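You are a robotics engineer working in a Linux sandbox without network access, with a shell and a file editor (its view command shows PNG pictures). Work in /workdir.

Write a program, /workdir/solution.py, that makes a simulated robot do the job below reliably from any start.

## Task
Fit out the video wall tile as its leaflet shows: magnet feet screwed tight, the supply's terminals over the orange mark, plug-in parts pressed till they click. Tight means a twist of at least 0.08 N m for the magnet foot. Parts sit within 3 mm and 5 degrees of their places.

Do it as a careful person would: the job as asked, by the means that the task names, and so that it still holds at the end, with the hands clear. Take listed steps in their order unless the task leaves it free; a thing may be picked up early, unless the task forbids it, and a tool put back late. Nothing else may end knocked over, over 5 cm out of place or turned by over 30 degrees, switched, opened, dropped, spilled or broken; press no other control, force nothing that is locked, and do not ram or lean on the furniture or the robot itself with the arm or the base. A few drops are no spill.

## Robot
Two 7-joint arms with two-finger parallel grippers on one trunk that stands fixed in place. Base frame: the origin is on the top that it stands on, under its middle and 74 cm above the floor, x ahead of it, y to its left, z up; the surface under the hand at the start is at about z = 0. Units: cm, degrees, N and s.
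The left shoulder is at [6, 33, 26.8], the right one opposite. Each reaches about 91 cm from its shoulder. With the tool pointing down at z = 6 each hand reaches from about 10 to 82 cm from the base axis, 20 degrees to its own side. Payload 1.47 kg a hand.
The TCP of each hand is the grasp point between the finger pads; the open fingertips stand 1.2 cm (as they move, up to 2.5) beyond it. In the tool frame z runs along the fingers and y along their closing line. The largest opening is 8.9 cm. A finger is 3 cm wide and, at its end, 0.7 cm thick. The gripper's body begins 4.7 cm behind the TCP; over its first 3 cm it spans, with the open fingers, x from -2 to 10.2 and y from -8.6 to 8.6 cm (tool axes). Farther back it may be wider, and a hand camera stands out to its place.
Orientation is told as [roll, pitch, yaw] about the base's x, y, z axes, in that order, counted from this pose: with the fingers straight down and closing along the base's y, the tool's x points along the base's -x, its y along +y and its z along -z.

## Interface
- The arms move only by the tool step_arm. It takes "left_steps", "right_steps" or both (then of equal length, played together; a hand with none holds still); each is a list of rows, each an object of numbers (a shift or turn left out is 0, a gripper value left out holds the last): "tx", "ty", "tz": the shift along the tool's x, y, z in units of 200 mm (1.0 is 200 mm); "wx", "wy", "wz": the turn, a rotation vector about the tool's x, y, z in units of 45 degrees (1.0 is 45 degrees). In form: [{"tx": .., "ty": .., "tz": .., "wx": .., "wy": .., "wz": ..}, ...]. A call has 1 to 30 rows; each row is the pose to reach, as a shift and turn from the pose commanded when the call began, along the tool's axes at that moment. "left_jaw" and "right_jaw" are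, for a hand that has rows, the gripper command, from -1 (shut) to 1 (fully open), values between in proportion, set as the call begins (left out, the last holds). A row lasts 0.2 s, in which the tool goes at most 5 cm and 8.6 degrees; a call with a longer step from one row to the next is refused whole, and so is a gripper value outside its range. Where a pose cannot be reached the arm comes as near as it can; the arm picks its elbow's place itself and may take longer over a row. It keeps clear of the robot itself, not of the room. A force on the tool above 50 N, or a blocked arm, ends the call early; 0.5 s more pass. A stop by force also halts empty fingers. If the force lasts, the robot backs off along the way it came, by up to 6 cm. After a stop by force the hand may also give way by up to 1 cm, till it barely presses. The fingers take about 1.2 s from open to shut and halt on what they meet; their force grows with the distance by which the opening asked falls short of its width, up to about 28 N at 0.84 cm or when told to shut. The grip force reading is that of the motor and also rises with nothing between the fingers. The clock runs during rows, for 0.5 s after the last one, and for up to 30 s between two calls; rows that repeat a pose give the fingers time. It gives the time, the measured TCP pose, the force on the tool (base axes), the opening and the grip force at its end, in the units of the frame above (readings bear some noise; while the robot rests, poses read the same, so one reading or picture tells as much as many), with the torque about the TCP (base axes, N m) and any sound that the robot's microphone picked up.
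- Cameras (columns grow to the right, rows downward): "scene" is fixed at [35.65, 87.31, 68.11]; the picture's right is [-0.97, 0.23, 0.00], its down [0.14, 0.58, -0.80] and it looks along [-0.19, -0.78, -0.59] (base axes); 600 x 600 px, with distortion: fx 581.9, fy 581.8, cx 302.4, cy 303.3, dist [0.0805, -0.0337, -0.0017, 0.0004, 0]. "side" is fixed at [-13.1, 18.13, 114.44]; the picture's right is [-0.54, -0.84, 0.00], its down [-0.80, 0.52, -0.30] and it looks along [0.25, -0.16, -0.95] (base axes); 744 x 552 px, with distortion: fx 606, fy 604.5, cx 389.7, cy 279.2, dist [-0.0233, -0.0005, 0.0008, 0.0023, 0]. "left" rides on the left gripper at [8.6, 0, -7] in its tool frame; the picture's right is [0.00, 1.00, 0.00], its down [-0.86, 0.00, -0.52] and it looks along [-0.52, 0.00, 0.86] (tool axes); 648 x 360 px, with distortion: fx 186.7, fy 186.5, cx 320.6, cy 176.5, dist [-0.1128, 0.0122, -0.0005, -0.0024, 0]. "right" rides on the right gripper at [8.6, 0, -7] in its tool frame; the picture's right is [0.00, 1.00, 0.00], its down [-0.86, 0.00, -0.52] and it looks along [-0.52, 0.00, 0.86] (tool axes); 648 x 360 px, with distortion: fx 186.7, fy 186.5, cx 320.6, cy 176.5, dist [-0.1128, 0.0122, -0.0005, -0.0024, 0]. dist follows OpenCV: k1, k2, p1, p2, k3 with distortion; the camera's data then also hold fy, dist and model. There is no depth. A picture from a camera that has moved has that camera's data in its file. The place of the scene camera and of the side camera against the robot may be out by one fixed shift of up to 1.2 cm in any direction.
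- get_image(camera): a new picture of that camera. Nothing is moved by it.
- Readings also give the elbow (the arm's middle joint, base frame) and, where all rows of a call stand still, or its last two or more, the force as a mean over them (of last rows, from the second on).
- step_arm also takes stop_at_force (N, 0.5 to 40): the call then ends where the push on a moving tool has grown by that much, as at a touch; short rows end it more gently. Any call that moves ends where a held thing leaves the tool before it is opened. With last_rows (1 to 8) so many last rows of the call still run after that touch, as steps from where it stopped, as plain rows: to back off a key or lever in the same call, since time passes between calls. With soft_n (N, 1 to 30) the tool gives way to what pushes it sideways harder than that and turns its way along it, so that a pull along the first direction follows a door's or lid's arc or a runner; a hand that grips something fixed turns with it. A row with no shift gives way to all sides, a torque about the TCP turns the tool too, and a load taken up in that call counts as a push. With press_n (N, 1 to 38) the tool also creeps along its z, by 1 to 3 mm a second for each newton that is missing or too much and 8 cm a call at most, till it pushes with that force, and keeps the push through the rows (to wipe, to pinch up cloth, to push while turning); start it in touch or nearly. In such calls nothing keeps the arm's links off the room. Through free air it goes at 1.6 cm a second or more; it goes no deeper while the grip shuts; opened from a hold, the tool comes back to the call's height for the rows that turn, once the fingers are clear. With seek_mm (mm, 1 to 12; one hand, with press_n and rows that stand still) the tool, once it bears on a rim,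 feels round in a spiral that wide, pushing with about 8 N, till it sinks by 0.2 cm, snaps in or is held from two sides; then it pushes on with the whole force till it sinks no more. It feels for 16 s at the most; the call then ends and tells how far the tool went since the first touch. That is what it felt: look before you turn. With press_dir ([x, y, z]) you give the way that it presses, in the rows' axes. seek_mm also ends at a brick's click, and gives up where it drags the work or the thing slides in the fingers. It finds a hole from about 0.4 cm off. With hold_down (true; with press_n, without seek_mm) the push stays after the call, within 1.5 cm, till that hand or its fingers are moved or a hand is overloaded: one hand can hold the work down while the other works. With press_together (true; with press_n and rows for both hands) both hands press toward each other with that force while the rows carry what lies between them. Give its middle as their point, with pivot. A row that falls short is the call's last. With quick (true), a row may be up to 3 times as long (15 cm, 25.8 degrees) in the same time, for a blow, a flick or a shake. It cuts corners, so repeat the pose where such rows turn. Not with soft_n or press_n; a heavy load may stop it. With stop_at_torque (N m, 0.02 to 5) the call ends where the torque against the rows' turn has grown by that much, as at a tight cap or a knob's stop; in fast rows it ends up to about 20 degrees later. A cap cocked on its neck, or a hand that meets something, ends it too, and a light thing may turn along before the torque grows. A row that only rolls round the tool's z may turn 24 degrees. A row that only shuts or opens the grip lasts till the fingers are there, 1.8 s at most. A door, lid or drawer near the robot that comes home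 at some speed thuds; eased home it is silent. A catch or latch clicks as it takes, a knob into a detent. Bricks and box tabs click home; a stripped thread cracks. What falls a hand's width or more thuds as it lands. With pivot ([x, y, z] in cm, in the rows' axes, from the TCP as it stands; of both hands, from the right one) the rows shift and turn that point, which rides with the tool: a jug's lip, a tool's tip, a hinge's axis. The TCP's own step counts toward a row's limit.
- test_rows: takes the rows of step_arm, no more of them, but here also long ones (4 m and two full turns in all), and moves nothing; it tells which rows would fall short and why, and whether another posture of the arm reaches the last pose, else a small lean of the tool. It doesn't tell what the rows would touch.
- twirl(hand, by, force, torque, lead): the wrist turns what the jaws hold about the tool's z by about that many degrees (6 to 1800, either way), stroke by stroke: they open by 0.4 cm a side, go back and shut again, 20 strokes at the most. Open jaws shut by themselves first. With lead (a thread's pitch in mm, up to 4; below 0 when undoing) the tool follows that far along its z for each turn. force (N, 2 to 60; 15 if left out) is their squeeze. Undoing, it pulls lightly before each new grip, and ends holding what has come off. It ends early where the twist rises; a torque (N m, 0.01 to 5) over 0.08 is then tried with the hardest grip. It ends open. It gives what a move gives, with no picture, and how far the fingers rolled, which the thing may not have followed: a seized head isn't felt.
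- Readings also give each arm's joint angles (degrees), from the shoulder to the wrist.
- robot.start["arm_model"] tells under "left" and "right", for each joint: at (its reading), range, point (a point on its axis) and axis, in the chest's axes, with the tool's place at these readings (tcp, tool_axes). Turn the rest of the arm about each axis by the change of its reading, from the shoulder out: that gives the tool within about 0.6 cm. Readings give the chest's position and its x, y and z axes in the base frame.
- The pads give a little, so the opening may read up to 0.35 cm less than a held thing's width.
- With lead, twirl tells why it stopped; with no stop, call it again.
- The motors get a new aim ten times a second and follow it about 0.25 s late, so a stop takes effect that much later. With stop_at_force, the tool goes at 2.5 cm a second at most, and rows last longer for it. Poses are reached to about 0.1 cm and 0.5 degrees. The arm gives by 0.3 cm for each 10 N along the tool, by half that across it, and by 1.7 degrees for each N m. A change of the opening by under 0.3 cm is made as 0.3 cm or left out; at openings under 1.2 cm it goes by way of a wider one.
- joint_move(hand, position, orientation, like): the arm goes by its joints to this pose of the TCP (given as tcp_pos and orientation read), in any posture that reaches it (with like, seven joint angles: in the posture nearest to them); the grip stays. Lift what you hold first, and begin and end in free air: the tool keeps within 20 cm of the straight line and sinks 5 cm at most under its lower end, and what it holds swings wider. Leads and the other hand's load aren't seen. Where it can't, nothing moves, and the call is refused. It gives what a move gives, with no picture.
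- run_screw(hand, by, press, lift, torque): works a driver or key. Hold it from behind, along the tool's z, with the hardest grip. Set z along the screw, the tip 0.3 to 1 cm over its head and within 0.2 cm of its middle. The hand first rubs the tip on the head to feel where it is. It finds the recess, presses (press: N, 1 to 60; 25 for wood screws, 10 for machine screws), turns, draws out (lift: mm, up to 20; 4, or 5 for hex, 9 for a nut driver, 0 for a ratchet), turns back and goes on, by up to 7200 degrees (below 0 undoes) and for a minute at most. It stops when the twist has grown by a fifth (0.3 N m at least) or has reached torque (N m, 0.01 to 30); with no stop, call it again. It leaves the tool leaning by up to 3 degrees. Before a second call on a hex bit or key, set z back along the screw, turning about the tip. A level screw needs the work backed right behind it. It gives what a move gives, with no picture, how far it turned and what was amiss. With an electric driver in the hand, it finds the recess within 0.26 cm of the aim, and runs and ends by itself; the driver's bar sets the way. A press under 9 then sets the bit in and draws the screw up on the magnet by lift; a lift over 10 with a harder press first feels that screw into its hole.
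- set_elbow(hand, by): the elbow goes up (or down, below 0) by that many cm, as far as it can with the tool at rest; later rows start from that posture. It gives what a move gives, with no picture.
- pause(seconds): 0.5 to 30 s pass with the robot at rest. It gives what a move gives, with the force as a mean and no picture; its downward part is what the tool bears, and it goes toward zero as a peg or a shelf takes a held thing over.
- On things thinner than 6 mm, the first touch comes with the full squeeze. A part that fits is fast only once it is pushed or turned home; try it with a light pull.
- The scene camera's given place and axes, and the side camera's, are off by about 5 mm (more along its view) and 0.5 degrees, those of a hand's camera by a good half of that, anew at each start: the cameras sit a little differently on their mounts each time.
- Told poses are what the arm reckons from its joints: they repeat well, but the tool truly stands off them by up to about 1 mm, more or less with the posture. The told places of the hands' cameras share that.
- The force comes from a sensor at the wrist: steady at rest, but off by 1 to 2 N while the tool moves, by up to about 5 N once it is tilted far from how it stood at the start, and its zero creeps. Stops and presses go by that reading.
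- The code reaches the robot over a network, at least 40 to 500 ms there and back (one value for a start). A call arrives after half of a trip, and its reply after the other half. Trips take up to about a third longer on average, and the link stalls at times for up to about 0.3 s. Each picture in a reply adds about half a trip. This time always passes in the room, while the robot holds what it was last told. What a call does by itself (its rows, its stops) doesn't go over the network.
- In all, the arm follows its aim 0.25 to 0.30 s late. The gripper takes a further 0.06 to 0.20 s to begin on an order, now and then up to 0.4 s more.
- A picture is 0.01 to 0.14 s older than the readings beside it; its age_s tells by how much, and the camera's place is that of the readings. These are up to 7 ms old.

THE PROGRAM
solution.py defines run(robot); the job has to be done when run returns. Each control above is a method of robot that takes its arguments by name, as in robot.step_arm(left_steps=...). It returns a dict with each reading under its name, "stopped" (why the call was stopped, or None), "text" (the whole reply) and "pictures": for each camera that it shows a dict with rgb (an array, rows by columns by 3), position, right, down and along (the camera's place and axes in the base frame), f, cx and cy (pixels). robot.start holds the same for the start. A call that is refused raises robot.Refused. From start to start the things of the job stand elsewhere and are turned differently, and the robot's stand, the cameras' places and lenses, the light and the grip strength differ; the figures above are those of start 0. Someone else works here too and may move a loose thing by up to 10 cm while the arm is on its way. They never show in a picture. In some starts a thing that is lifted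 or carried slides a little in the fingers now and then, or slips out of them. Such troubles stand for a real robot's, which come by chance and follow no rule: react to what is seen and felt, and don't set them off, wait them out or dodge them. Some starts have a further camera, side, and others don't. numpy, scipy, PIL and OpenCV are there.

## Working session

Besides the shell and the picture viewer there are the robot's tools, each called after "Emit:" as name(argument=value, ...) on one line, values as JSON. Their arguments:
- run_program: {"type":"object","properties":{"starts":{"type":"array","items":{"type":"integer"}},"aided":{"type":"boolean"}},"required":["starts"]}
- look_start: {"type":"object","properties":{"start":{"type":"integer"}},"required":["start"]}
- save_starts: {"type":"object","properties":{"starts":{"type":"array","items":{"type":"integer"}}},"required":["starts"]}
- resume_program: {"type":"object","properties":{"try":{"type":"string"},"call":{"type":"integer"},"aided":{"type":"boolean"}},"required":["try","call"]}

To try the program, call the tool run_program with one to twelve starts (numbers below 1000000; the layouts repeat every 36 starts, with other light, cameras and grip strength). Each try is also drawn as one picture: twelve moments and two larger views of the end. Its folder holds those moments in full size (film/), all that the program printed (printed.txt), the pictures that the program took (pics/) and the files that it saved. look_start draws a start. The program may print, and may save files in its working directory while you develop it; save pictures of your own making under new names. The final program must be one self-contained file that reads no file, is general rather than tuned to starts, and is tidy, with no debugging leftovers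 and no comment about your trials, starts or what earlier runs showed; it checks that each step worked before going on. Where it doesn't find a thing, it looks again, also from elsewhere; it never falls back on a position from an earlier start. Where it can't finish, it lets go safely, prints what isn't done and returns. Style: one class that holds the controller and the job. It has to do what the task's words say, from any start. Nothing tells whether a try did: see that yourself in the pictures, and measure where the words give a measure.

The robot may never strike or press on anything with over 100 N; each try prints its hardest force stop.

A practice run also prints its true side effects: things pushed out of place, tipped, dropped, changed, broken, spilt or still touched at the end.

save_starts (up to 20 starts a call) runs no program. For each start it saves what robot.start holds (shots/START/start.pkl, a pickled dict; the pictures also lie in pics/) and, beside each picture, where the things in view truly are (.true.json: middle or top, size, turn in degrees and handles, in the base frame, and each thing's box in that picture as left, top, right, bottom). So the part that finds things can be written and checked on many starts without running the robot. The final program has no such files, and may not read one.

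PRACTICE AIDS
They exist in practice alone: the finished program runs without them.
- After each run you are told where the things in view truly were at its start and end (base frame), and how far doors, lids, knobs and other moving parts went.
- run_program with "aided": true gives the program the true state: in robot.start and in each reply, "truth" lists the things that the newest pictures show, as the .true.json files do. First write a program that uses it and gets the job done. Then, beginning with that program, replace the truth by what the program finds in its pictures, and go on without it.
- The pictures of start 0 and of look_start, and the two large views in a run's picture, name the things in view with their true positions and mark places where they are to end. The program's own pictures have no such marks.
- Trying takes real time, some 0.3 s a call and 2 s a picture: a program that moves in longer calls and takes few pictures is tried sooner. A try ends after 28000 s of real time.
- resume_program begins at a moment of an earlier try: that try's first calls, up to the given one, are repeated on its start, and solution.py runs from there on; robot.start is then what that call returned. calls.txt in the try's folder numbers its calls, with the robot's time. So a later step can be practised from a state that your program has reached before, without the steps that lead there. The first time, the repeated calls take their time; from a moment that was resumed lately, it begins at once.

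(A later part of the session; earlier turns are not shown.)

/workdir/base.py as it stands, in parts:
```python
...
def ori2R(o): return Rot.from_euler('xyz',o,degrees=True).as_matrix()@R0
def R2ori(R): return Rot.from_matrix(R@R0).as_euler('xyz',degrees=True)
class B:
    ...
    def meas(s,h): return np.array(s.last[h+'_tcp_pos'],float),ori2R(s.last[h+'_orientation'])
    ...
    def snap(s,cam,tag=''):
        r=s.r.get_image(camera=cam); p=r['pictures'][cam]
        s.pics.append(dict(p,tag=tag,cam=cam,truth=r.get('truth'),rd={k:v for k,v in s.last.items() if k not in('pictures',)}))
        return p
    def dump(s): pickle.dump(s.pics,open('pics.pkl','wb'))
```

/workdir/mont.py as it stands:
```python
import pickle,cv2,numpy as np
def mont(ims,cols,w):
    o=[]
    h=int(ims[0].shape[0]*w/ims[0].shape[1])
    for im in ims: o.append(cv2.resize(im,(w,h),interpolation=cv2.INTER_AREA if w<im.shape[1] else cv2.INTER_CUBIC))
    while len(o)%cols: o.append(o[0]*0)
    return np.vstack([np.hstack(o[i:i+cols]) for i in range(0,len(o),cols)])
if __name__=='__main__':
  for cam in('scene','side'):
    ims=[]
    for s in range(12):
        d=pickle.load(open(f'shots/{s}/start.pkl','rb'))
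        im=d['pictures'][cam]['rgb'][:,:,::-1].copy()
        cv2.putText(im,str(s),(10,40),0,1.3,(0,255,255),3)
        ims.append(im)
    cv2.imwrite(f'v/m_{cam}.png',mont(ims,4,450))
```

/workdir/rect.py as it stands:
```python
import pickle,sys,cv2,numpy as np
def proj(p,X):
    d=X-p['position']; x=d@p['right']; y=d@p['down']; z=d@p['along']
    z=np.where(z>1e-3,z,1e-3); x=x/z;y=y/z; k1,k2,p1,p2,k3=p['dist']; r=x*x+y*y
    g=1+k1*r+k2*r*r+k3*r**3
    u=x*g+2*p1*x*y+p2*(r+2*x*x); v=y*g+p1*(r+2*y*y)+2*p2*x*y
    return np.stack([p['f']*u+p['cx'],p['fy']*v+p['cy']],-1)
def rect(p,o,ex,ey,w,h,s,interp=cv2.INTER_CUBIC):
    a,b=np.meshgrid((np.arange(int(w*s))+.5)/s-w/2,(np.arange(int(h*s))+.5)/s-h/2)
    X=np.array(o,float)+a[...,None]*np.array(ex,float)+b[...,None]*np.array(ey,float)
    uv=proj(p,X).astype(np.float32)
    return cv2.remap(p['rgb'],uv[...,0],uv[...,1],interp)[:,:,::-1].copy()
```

View /workdir/v/a.png

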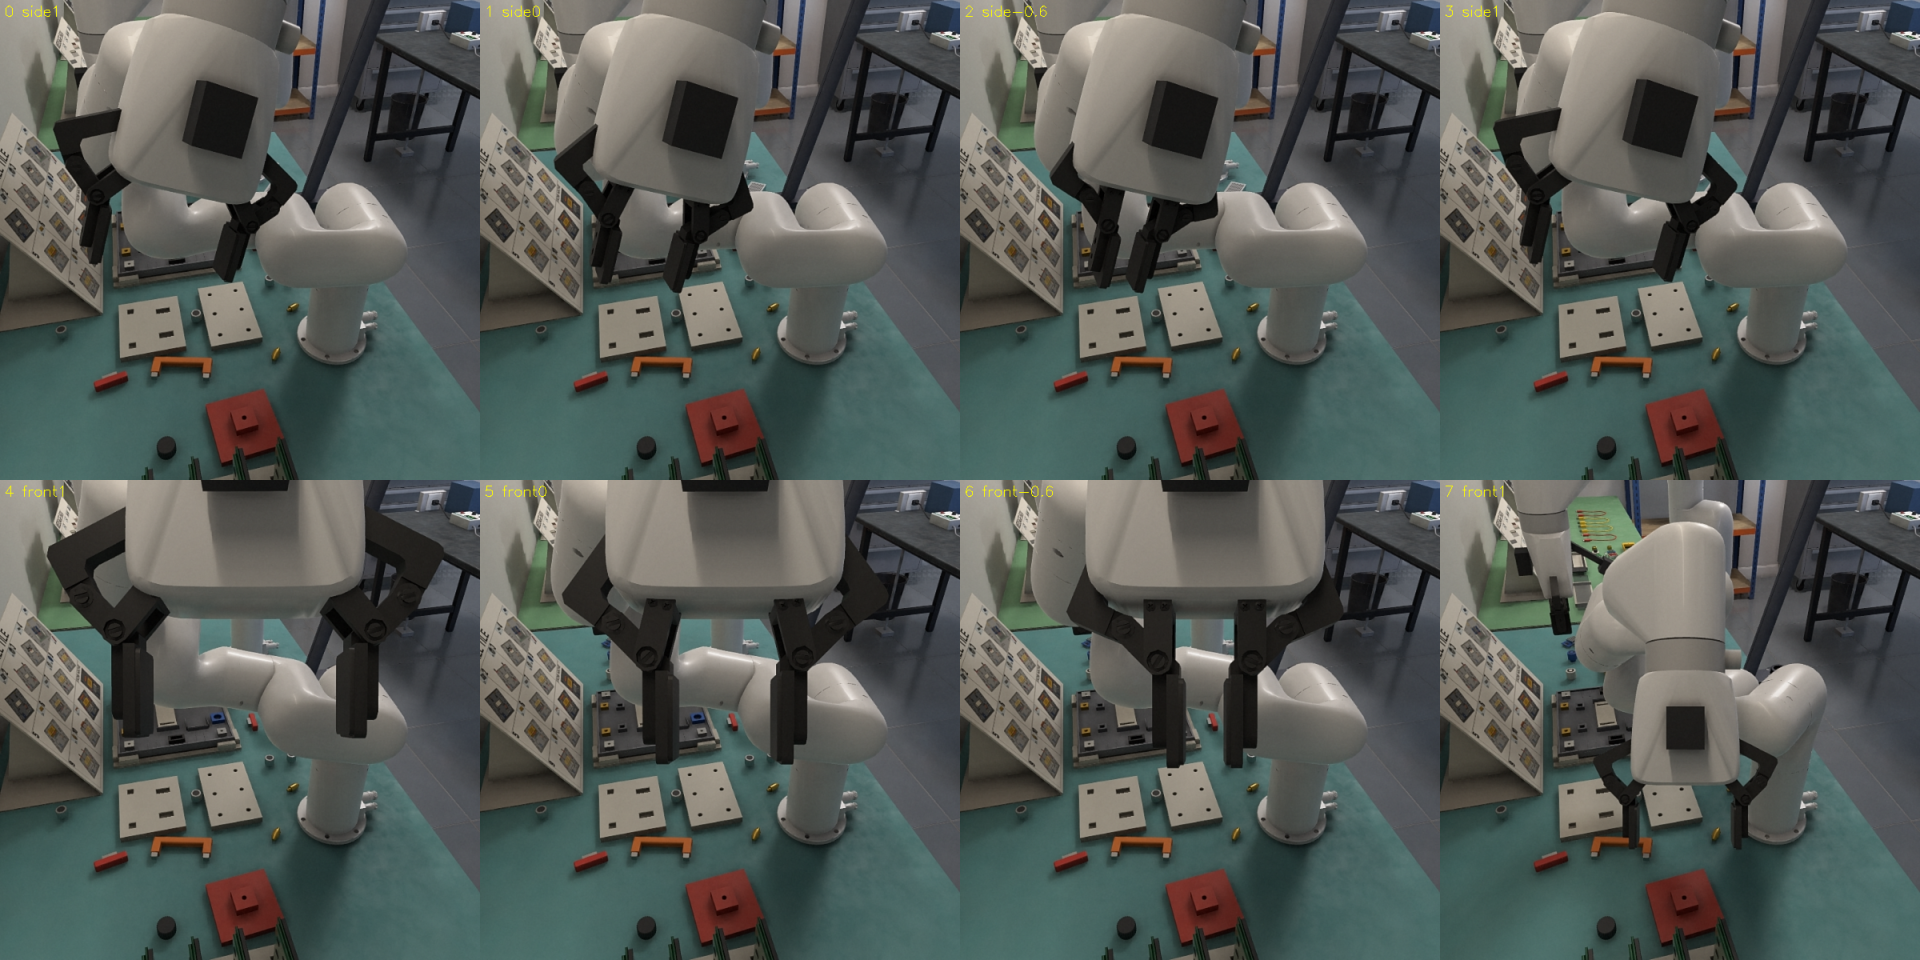

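```bash
cd /workdir; cat > kin.py <<'E'
import numpy as np
from scipy.spatial.transform import Rotation as Rot
def zero_model(start,h):
    m=start['arm_model'][h]; R=np.eye(3); t=np.array(start['chest position']); A=[];P=[]
    for a,p,q in zip(m['axis'],m['point'],m['at']):
        a=np.array(a)/np.linalg.norm(a);p=np.array(p)
        A.append(R@a);P.append(R@p+t)
        Rj=Rot.from_rotvec(-a*np.radians(q)).as_matrix(); t=t+R@(p-Rj@p); R=R@Rj
    return np.array(A),np.array(P),R@np.array(m['tcp'])+t,R@np.array(m['tool_axes']).T
if __name__=='__main__':
    import pickle; np.set_printoptions(precision=2,suppress=True)
    for s in (0,5):
      d=pickle.load(open(f'shots/{s}/start.pkl','rb'))
      for h in('left','right'):
        A,P,t,R=zero_model(d,h); print(h); print(np.c_[A,P]); print(t,R.ravel())
E
python3 kin.py; python3 -c "
from rect import *
from base import *
P=pickle.load(open('runs/007_start0/pics.pkl','rb'))
o=[]
for i in (4,6):
  p=P[i];R=ori2R(p['rd']['left_orientation']);t=np.array(p['rd']['left_tcp_pos'])
  im=rect(p,t+R@[-1.2,0,-4],R[:,1],R[:,2],20,15,40)
  im=np.clip((im/255.)**.6*290,0,255).astype(np.uint8)
  for k in range(0,800,40): im[::4,k]=(0,255,255) if k!=400 else (0,0,255)
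  for k in range(20,600,40): im[k,::4]=(0,255,255) if k!=460 else (0,0,255)
  o.append(im)
cv2.imwrite('v/a.png',np.hstack(o))
"
```

```text
left
[[  0.     0.    -1.     6.    32.99  26.8 ]
 [  0.     1.     0.     6.    32.99  26.8 ]
 [  0.     0.    -1.     6.    32.98  56.11]
 [  0.     1.     0.    11.25  32.99  56.1 ]
 [ -0.     0.    -1.     3.5   32.99  90.35]
 [  0.     1.    -0.     3.5   32.99  90.35]
 [ -0.    -0.    -1.    -4.09  33.   100.06]]
[ -4.09  33.   115.04] [-1. -0.  0.  0. -1.  0.  0.  0.  1.]
right
[[  0.     0.     1.     6.   -33.01  26.8 ]
 [  0.     1.     0.     6.   -33.01  26.8 ]
 [  0.    -0.     1.     6.   -33.01  56.1 ]
 [  0.     1.     0.    11.25 -33.01  56.11]
 [  0.    -0.     1.     3.51 -33.01  90.36]
 [  0.     1.     0.     3.51 -33.01  90.36]
 [  0.    -0.     1.    -4.09 -33.01 100.06]]
[ -4.09 -33.02 115.04] [-1. -0.  0.  0. -1. -0.  0. -0.  1.]
left
[[  0.     0.    -1.     6.    32.99  26.81]
 [ -0.     1.     0.     6.    32.99  26.81]
 [ -0.     0.    -1.     6.    32.99  56.11]
 [ -0.     1.    -0.    11.25  32.99  56.11]
 [ -0.    -0.    -1.     3.5   32.99  90.36]
 [ -0.     1.    -0.     3.5   32.99  90.36]
 [ -0.    -0.    -1.    -4.1   33.   100.06]]
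[ -4.1   33.   115.04] [-1.  0.  0. -0. -1.  0.  0.  0.  1.]
right
[[  0.     0.     1.     6.   -33.01  26.81]
 [ -0.     1.     0.     6.   -33.01  26.81]
 [ -0.     0.     1.     6.01 -33.01  56.11]
 [ -0.     1.     0.    11.25 -33.01  56.11]
 [  0.    -0.     1.     3.5  -33.01  90.36]
 [ -0.     1.     0.     3.5  -33.01  90.36]
 [  0.    -0.     1.    -4.11 -33.01 100.07]]
[ -4.11 -33.01 115.05] [-1.  0.  0. -0. -1. -0.  0. -0.  1.]
```

View /workdir/v/a.png

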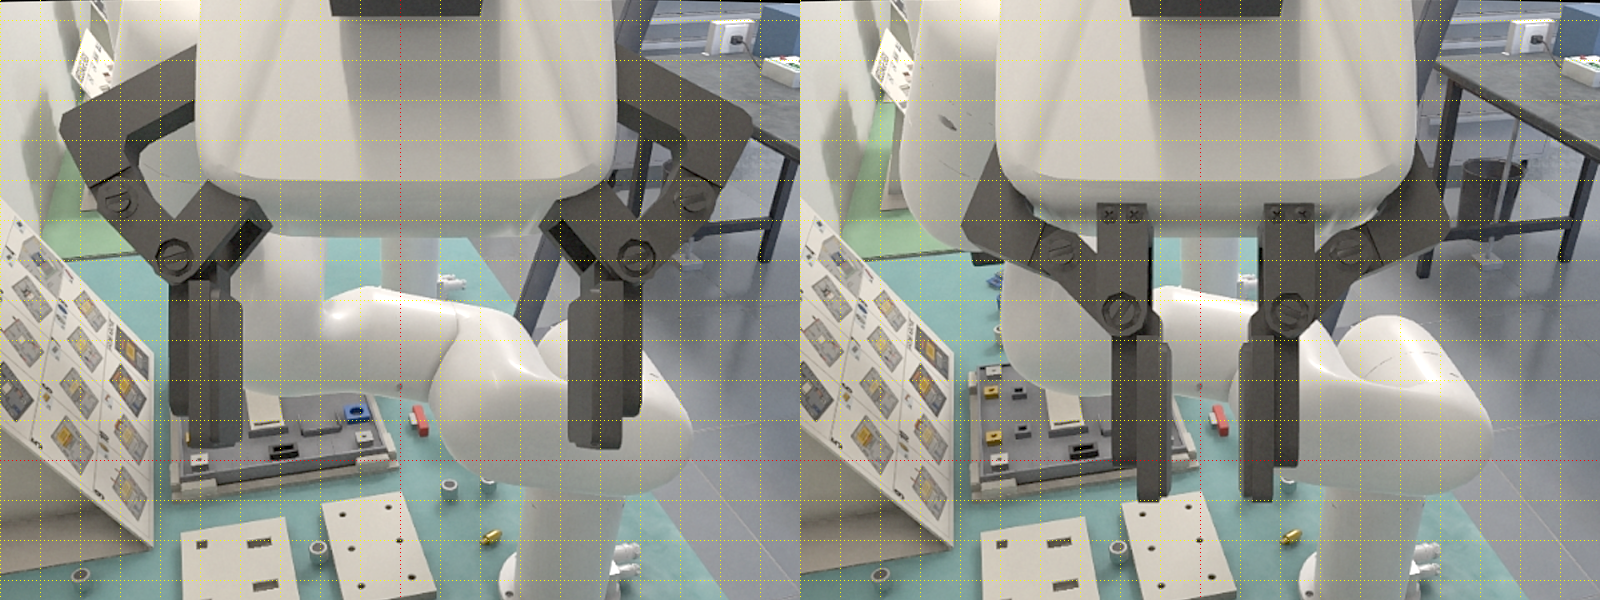

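```bash
cd /workdir
cat >> kin.py <<'E'
class Kin:
    def __init__(s,start,h):
        s.A,s.P,s.t,s.R=zero_model(start,h); s.lim=np.array(start['arm_model'][h]['range'])
        s.K=np.array([[[0,-a[2],a[1]],[a[2],0,-a[0]],[-a[1],a[0],0]] for a in s.A]); s.K2=s.K@s.K; s.sg=np.sign(s.A[0,2])
    def frames(s,q):
        q=np.radians(np.atleast_2d(q)); n=len(q)
        Rj=np.eye(3)+np.sin(q)[...,None,None]*s.K+(1-np.cos(q))[...,None,None]*s.K2
        tj=s.P-np.einsum('njab,jb->nja',Rj,s.P)
        R=np.empty((n,8,3,3));t=np.empty((n,8,3));R[:,0]=np.eye(3);t[:,0]=0
        for j in range(7):
            t[:,j+1]=t[:,j]+(R[:,j]@tj[:,j,:,None])[...,0]; R[:,j+1]=R[:,j]@Rj[:,j]
        return R,t
    def fk(s,q):
        R,t=s.frames(q); return R[:,7]@s.t+t[:,7],R[:,7]@s.R
    def ik(s,p,Rg,q,it=30,W=(1,1,.15,1,1,1,1)):
        q=np.array(np.atleast_2d(q),float);W=np.array(W,float)
        for i in range(it):
            R,t=s.frames(q); pc=R[:,7]@s.t+t[:,7]; Rc=R[:,7]@s.R
            e=np.c_[(p-pc)/30,Rot.from_matrix(Rg@Rc.transpose(0,2,1)).as_rotvec()]
            en=np.linalg.norm(e,axis=1)
            if en.max()<1e-3: break
            a=np.einsum('njab,jb->nja',R[:,:7],s.A);o=np.einsum('njab,jb->nja',R[:,:7],s.P)+t[:,:7]
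            J=np.concatenate([np.cross(a,pc[:,None]-o)/30,a],2).transpose(0,2,1)*W
            e*=np.minimum(1,.5/np.maximum(en,1e-9))[:,None]
            dq=(J.transpose(0,2,1)@np.linalg.solve(J@J.transpose(0,2,1)+.002*np.eye(6),e[...,None]))[...,0]*W
            q=np.clip(q+np.degrees(dq),s.lim[:,0],s.lim[:,1])
        return q,en
    def solve(s,p,R,j3=0):
        p=np.array(p,float); w=p-R[:,2]*24.7-s.P[0]; az=np.degrees(np.arctan2(w[1],w[0]))*s.sg
        q=np.array([[az,10,j3,100,0,70,j] for j in(-120,0,120)])
        q,e=s.ik(p,R,q,60); return q[np.argmin(e+1e-5*abs(q[:,4]))],e.min()
E
cat > job.py <<'E'
CAM=np.array([8.6,0,-7.])
def run(robot):
    np.set_printoptions(precision=1,suppress=True,linewidth=150)
    b=B(robot); K={h:Kin(robot.start,h) for h in('left','right')}
    def test(h,p,R):
        p0,Ra=b.cmd[h]; d=Ra.T@(np.array(p,float)-p0); rv=Rot.from_matrix(Ra.T@R).as_rotvec(degrees=True)
        return robot.test_rows(**{h+'_steps':[dict(zip(('tx','ty','tz','wx','wy','wz'),map(float,np.r_[d/20,rv/45])))]})['text'][22:130]
    def jm(h,p,R,j3=0):
        q,e=K[h].solve(p,R,j3); t0=b.last['time']
        try: b.last=robot.joint_move(hand=h,position=list(map(float,p)),orientation=list(map(float,R2ori(R))),like=list(map(float,q)))
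        except robot.Refused as x: print('refused',x); return
        b.cmd[h]=b.meas(h); print('jm',h,q,round(e,4),np.array(b.last[h+'_joint angles']),b.cmd[h][0],round(b.last['time']-t0,1))
    def go(h,p,R):
        q0=np.array(b.last[h+'_joint angles']); b.go(h,p,R); print('go',h,np.array(p),np.array(b.last[h+'_joint angles']),K[h].solve(p,R)[0])
    sc=robot.start['pictures']['scene']; a=sc['along']; z=sc['down']; x=sc['right']
    R=np.c_[x,np.cross(z,x),z]; jm('left',sc['position']+a*45+z*12,R); b.snap('scene')
    jm('left',[30,50,25],ori2R([0,0,0]))
    for p,yaw in(([40,-33,20],0),([35,-60,20],0),([10,-65,20],-60),([35,-40,20],0),([20,-10,15],60),([45,10,15],60),([35,-33,20],0),([35,-33,20],80),([35,-33,20],160),([35,-33,20],80),([35,-33,20],0)):
        go('right',p,ori2R([0,0,yaw]))
    # handover: both tools 45 deg, backs facing
    C=np.array([30,0,18.]); s=.5**.5
    zl=np.array([0,-s,-s]);xl=np.array([0,s,-s]); RL=np.c_[xl,np.cross(zl,xl),zl]
    zr=np.array([0,s,-s]);xr=np.array([0,-s,-s]); RR=np.c_[xr,np.cross(zr,xr),zr]
    b.last=robot.step_arm(left_steps=[{}]*6,right_steps=[{}]*6,left_jaw=-.85,right_jaw=-.5)
    pl=C-zl*2+xl*1.5
    jm('left',pl,RL); jm('right',C-zr*12,RR)
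    for gap in (4,3,2,1.5,1,.6,.3,.1,-.2): print(gap,test('right',C-zr*(2.54+gap),RR))
    b.go('right',C-zr*(2.54+.3),RR,v=1); print(b.last['text']); b.snap('left');b.snap('right');b.snap('side');b.snap('scene')
    b.dump()
E
cat base.py <(grep -v '^if __name__' kin.py | sed '/import pickle; np.set/,/print(t,R.ravel())/d') job.py > solution.py
```

```text
(no output)
```

Emit:
run_program(starts=[0], aided=true)

```text
start 0: the program ran to its end; ended at 45 s after 31 calls; force stops 0; side effects: none; picture: runs/008_start0/film.png
truly, at the start (base frame, cm): power supply middle [3.6, -16.5, 1.5], turned 55.0 degrees; hub cover middle [27.8, -31.1, 1.5], turned -95.0 degrees; magnet foot middle [54.5, 21.3, 1.2], turned -119.0 degrees; magnet foot middle [8.3, 16.2, 1.2], turned -174.0 degrees; magnet foot middle [29.8, 23.0, 1.2], turned -123.0 degrees; magnet foot middle [13.2, 16.2, 1.2], turned -156.0 degrees; locating pin middle [17.2, 34.8, 0.7], turned 54.0 degrees; locating pin middle [10.6, 24.3, 0.7], turned -157.0 degrees; side lock middle [46.0, 33.7, 0.8], turned -79.0 degrees; side lock middle [13.2, 1.1, 0.8], turned -3.0 degrees; power inlet middle [39.2, -37.2, 1.4], turned -96.0 degrees; power outlet middle [40.0, -26.7, 1.4], turned 93.0 degrees; carrying handle middle [34.1, 34.1, 0.7], turned -15.0 degrees; hub board middle [60.3, -36.9, 0.9], turned -52.0 degrees; receiving card middle [38.5, -48.6, 0.8], turned 37.0 degrees; tile leaflet middle [57.1, -3.9, 13.3], turned -90.0 degrees
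truly, at the end (base frame, cm): power supply middle [3.6, -16.5, 1.5], turned 55.0 degrees; hub cover middle [27.8, -31.1, 1.5], turned -95.0 degrees; magnet foot middle [54.5, 21.3, 1.2], turned -119.0 degrees; magnet foot middle [8.3, 16.2, 1.2], turned -174.0 degrees; magnet foot middle [29.8, 23.0, 1.2], turned -123.0 degrees; magnet foot middle [13.2, 16.2, 1.2], turned -156.0 degrees; locating pin middle [17.2, 34.8, 0.7], turned 54.0 degrees; locating pin middle [10.6, 24.3, 0.7], turned -157.0 degrees; side lock middle [46.0, 33.7, 0.8], turned -79.0 degrees; side lock middle [13.2, 1.1, 0.8], turned -3.0 degrees; power inlet middle [39.2, -37.2, 1.4], turned -96.0 degrees; power outlet middle [40.0, -26.7, 1.4], turned 93.0 degrees; carrying handle middle [34.1, 34.1, 0.7], turned -15.0 degrees; hub board middle [60.3, -36.9, 0.9], turned -52.0 degrees; receiving card middle [38.5, -48.6, 0.8], turned 37.0 degrees; video wall tile middle [31.5, -4.0, 2.2], turned -90.0 degrees
 154.4 -25.   49.  140.1] [28.9 59.  31.7] 1.5
jm left [-35.4 -36.2   0.  145.3   0.   70.9 144.7] 0.0 [-35.3 -36.2   0.  145.3   0.   70.8 144.8] [30.1 50.  25. ] 1.5
go right [ 40 -33  20] [  24.5  -25.6  -22.5  144.4  -11.    59.9 -170.5] [   2.5  -23.6   -2.3  144.7   -1.1   58.9 -175. ]
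go right [ 35 -60  20] [  50.8  -68.7  -68.   129.   -59.7   92.4 -175.4] [-42.9 -12.1  -0.  134.6  -0.   57.5 137.1]
go right [ 10 -65  20] [   2.7  -78.5  -59.2  141.4  -58.3   98.9 -150.1] [-82.9 -27.4   0.  147.7   0.   59.8 157.1]
go right [ 35 -40  20] [  52.1  -59.7  -52.9  147.9  -44.1   81.4 -153.4] [-13.6 -33.    0.1 151.5   0.   61.4 166.4]
go right [ 20 -10  15] [  96.7  -44.2  -38.2  160.4  -29.5   60.6 -157.1] [ 56.3 -35.8   2.5 162.    1.8  53.8 175. ]
go right [45 10 15] [ 175.4  -53.1 -105.1   92.7  -52.5   76.3 -161.6] [ 48.   25.2  -0.2  96.4   0.1  58.3 167.7]
go right [ 35 -33  20] [  68.9  -66.1  -53.3  148.8  -47.4   86.2 -135.7] [   3.4  -35.    -3.1  152.8   -2.    62.2 -175. ]
go right [ 35 -33  20] [ 110.9 -115.7  -43.9  142.5  -67.9  137.8 -175.4] [  0.  -35.   -0.  152.8  -0.   62.2 100. ]
go right [ 35 -33  20] [ 111.1 -115.5  -44.   142.5  -68.   137.7 -175.6] [  0.  -35.    0.  152.8   0.   62.2  20. ]
go right [ 35 -33  20] [  89.8  -92.   -54.1  145.3  -60.3  111.7 -107.9] [  0.  -35.   -0.  152.8  -0.   62.2 100. ]
go right [ 35 -33  20] [ 79.  -77.5 -55.2 146.8 -53.9  97.6 -35.7] [   3.4  -35.    -3.1  152.8   -2.    62.2 -175. ]
jm left [ 41.4 -25.5  -0.3 159.5  70.7  34.2  73.9] 0.0 [ 40.1 -25.4   1.1 159.4  71.   34.7  73.9] [29.9  2.5 18.3] 2.3
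jm right [ 24.2 -43.4  -0.1 158.5  51.2  55.8  87.4] 0.0 [ 23.4 -43.4   0.3 158.5  51.5  56.3  87. ] [30.  -8.5 26.5] 3.2
4 
3 
2 
1.5 
1 
0.6 
0.3 
0.1 
-0.2 
time: 44.3
left_tcp_pos: [29.99, 2.46, 18.33]
left_orientation: [-0.2, -44.9, -89.9]
left_wrist_force: [0.5, 3.5, -0.5]
left_moment: [-0.46, 0.05, -0.03]
left_width: 0.67
left_gripper_force: 0.0
left_joint angles: [40.0, -25.4, 1.1, 159.4, 71.0, 34.8, 73.9]
left_elbow: [0.0, 37.9, 55.49]
right_tcp_pos: [29.88, -2.01, 19.96]
right_orientation: [-0.2, -45.0, 90.3]
right_wrist_force: [0.7, 1.6, -1.0]
right_moment: [-0.06, 0.08, 0.09]
right_width: 2.21
right_gripper_force: 0.0
right_joint angles: [32.4, -27.7, 8.3, 158.3, 70.3, 38.8, 76.6]
right_elbow: [-2.0, -37.21, 55.21]
right joints allow a turn about the tool's z of: [100.0, -350.0]
chest position: [-0.0, -0.01, 26.8]
chest axes: [[1.0, 0.0, 0.0], [0.0, 1.0, 0.0], [0.0, 0.0, 1.0]]
```

```bash
cd /workdir; cat runs/008_start0/printed.txt; python3 -c "
from rect import *
from base import *
P=pickle.load(open('runs/008_start0/pics.pkl','rb'))
p=P[0];R=ori2R(p['rd']['left_orientation']);t=np.array(p['rd']['left_tcp_pos'])
im=rect(p,t+R@[2,0,-12],R[:,0],R[:,2],30,30,20)
im=np.clip((im/255.)**.6*290,0,255).astype(np.uint8)
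for k in range(0,600,40): im[::4,k+20]=(0,255,255) if k!=240 else (0,0,255)
for k in range(20,600,40): im[k,::4]=(0,255,255) if k!=540 else (0,0,255)
o=[im]+[cv2.resize(P[i]['rgb'][:,:,::-1],(w,600)) for i,w in ((3,808),(4,600))]
cv2.imwrite('v/a.png',np.hstack(o))
"
```

```text
jm left [-40.  -50.3   2.2 154.3 -26.8  49.3 141.3] 0.0 [-41.7 -50.3   3.6 154.4 -25.   49.  140.1] [28.9 59.  31.7] 1.5
jm left [-35.4 -36.2   0.  145.3   0.   70.9 144.7] 0.0 [-35.3 -36.2   0.  145.3   0.   70.8 144.8] [30.1 50.  25. ] 1.5
go right [ 40 -33  20] [  24.5  -25.6  -22.5  144.4  -11.    59.9 -170.5] [   2.5  -23.6   -2.3  144.7   -1.1   58.9 -175. ]
go right [ 35 -60  20] [  50.8  -68.7  -68.   129.   -59.7   92.4 -175.4] [-42.9 -12.1  -0.  134.6  -0.   57.5 137.1]
go right [ 10 -65  20] [   2.7  -78.5  -59.2  141.4  -58.3   98.9 -150.1] [-82.9 -27.4   0.  147.7   0.   59.8 157.1]
go right [ 35 -40  20] [  52.1  -59.7  -52.9  147.9  -44.1   81.4 -153.4] [-13.6 -33.    0.1 151.5   0.   61.4 166.4]
go right [ 20 -10  15] [  96.7  -44.2  -38.2  160.4  -29.5   60.6 -157.1] [ 56.3 -35.8   2.5 162.    1.8  53.8 175. ]
go right [45 10 15] [ 175.4  -53.1 -105.1   92.7  -52.5   76.3 -161.6] [ 48.   25.2  -0.2  96.4   0.1  58.3 167.7]
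go right [ 35 -33  20] [  68.9  -66.1  -53.3  148.8  -47.4   86.2 -135.7] [   3.4  -35.    -3.1  152.8   -2.    62.2 -175. ]
go right [ 35 -33  20] [ 110.9 -115.7  -43.9  142.5  -67.9  137.8 -175.4] [  0.  -35.   -0.  152.8  -0.   62.2 100. ]
go right [ 35 -33  20] [ 111.1 -115.5  -44.   142.5  -68.   137.7 -175.6] [  0.  -35.    0.  152.8   0.   62.2  20. ]
go right [ 35 -33  20] [  89.8  -92.   -54.1  145.3  -60.3  111.7 -107.9] [  0.  -35.   -0.  152.8  -0.   62.2 100. ]
go right [ 35 -33  20] [ 79.  -77.5 -55.2 146.8 -53.9  97.6 -35.7] [   3.4  -35.    -3.1  152.8   -2.    62.2 -175. ]
jm left [ 41.4 -25.5  -0.3 159.5  70.7  34.2  73.9] 0.0 [ 40.1 -25.4   1.1 159.4  71.   34.7  73.9] [29.9  2.5 18.3] 2.3
jm right [ 24.2 -43.4  -0.1 158.5  51.2  55.8  87.4] 0.0 [ 23.4 -43.4   0.3 158.5  51.5  56.3  87. ] [30.  -8.5 26.5] 3.2
4 
3 
2 
1.5 
1 
0.6 
0.3 
0.1 
-0.2 
time: 44.3
left_tcp_pos: [29.99, 2.46, 18.33]
left_orientation: [-0.2, -44.9, -89.9]
left_wrist_force: [0.5, 3.5, -0.5]
left_moment: [-0.46, 0.05, -0.03]
left_width: 0.67
left_gripper_force: 0.0
left_joint angles: [40.0, -25.4, 1.1, 159.4, 71.0, 34.8, 73.9]
left_elbow: [0.0, 37.9, 55.49]
right_tcp_pos: [29.88, -2.01, 19.96]
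right_orientation: [-0.2, -45.0, 90.3]
right_wrist_force: [0.7, 1.6, -1.0]
right_moment: [-0.06, 0.08, 0.09]
right_width: 2.21
right_gripper_force: 0.0
right_joint angles: [32.4, -27.7, 8.3, 158.3, 70.3, 38.8, 76.6]
right_elbow: [-2.0, -37.21, 55.21]
right joints allow a turn about the tool's z of: [100.0, -350.0]
chest position: [-0.0, -0.01, 26.8]
chest axes: [[1.0, 0.0, 0.0], [0.0, 1.0, 0.0], [0.0, 0.0, 1.0]]
```

View /workdir/v/a.png

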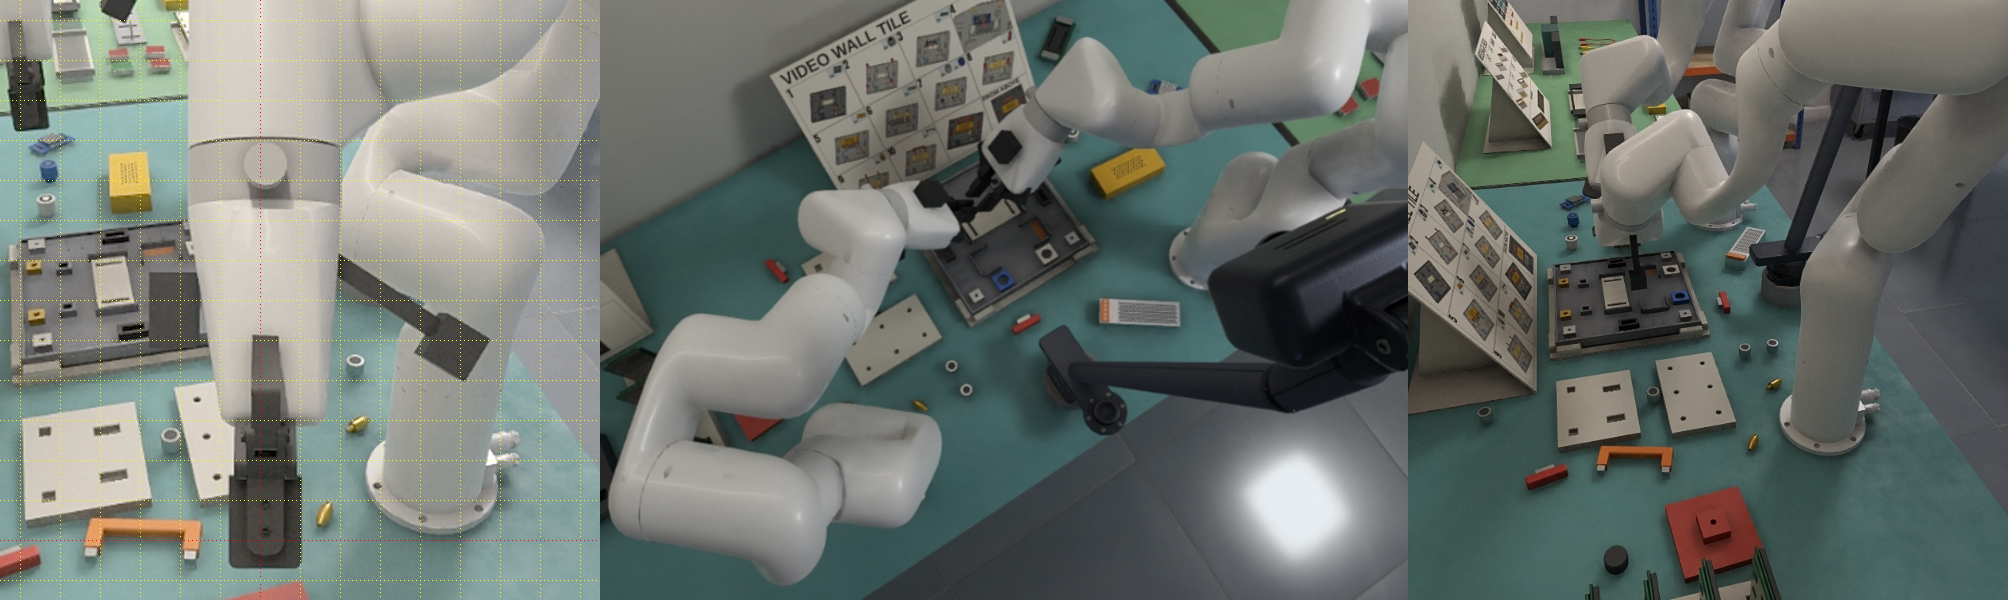

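```bash
cd /workdir
cat > ov.py <<'E'
from rect import *
from kin import *
from mont import mont
CAPS=[(0,(0,0,-26),(0,0,-11),4.8),(1,(0,0,-11),(0,0,0),4.8),(1,(0,0,0),(0,6,0),4.8),
(2,(0,8,0),(0,8,8),4.6),(2,(0,8,9),(0,0,11),4.6),(2,(0,0,11),(0,0,19),4.6),
(3,(0,0,19),(5.25,0,29.3),4.5),(3,(5.25,0,29.3),(5.25,-5,29.3),4.5),
(4,(5.25,-8,29.3),(-2.5,-8,37),4.3),(4,(-2.5,-8,37),(-2.5,0,39),4.3),(4,(-2.5,0,39),(-2.5,0,46),4.3),
(5,(-2.5,0,46),(-2.5,0,50),4),(5,(-2.5,0,50),(-2.5,6,58),3),(5,(-2.5,6,58),(-2.5,6,63.5),3.7),
(6,(-2.5,2,63.55),(-2.5,-1,63.55),4),(6,(-2.5,-1,63.55),(-10.1,0,63.55),4),(6,(-10.1,0,63.55),(-10.1,0,70),4)]
exec(open('caps.py').read())
cols=[(255,255,255),(0,0,255),(0,200,0),(255,0,0),(0,200,255),(255,0,255),(255,255,0),(0,100,255)]
def draw(p,start,rd):
    im=p['rgb'][:,:,::-1].copy()
    for h in('left','right'):
        K=Kin(start,h); R,t=K.frames(rd[h+'_joint angles'])
        for l,a,b,r in CAPS:
            if l<0: X=np.linspace(a,b,6); 
            else: X=(np.linspace(a,b,2)+K.P[0])@R[0,l].T+t[0,l]
            uv=proj(p,X); z=(X-p['position'])@p['along']
            for u,zz in zip(uv,z):
                if zz>10 and abs(u).max()<2000: cv2.circle(im,tuple(np.round(u).astype(int)),int(p['f']*r/zz),cols[l],1)
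    return im
ims=[]
for s,c in eval(sys.argv[1]):
    d=pickle.load(open(f'shots/{s}/start.pkl','rb')); im=draw(d['pictures'][c],d,d); ims.append(cv2.resize(im,(int(im.shape[1]*600/im.shape[0]),600)))
P=pickle.load(open('runs/008_start0/pics.pkl','rb'));d=pickle.load(open('shots/0/start.pkl','rb'))
ims.insert(0,cv2.resize(draw(P[3],d,P[3]['rd']),(808,600)))
rows=[np.hstack(ims[:3]),np.hstack(ims[3:])]; w=max(r.shape[1] for r in rows)
cv2.imwrite('v/a.png',np.vstack([np.pad(r,((0,0),(0,w-r.shape[1]),(0,0))) for r in rows]))
E
echo "" > caps.py; python3 ov.py "[(2,'scene'),(6,'scene'),(3,'side'),(3,'scene'),(10,'scene')]"
```

```text
(no output)
```

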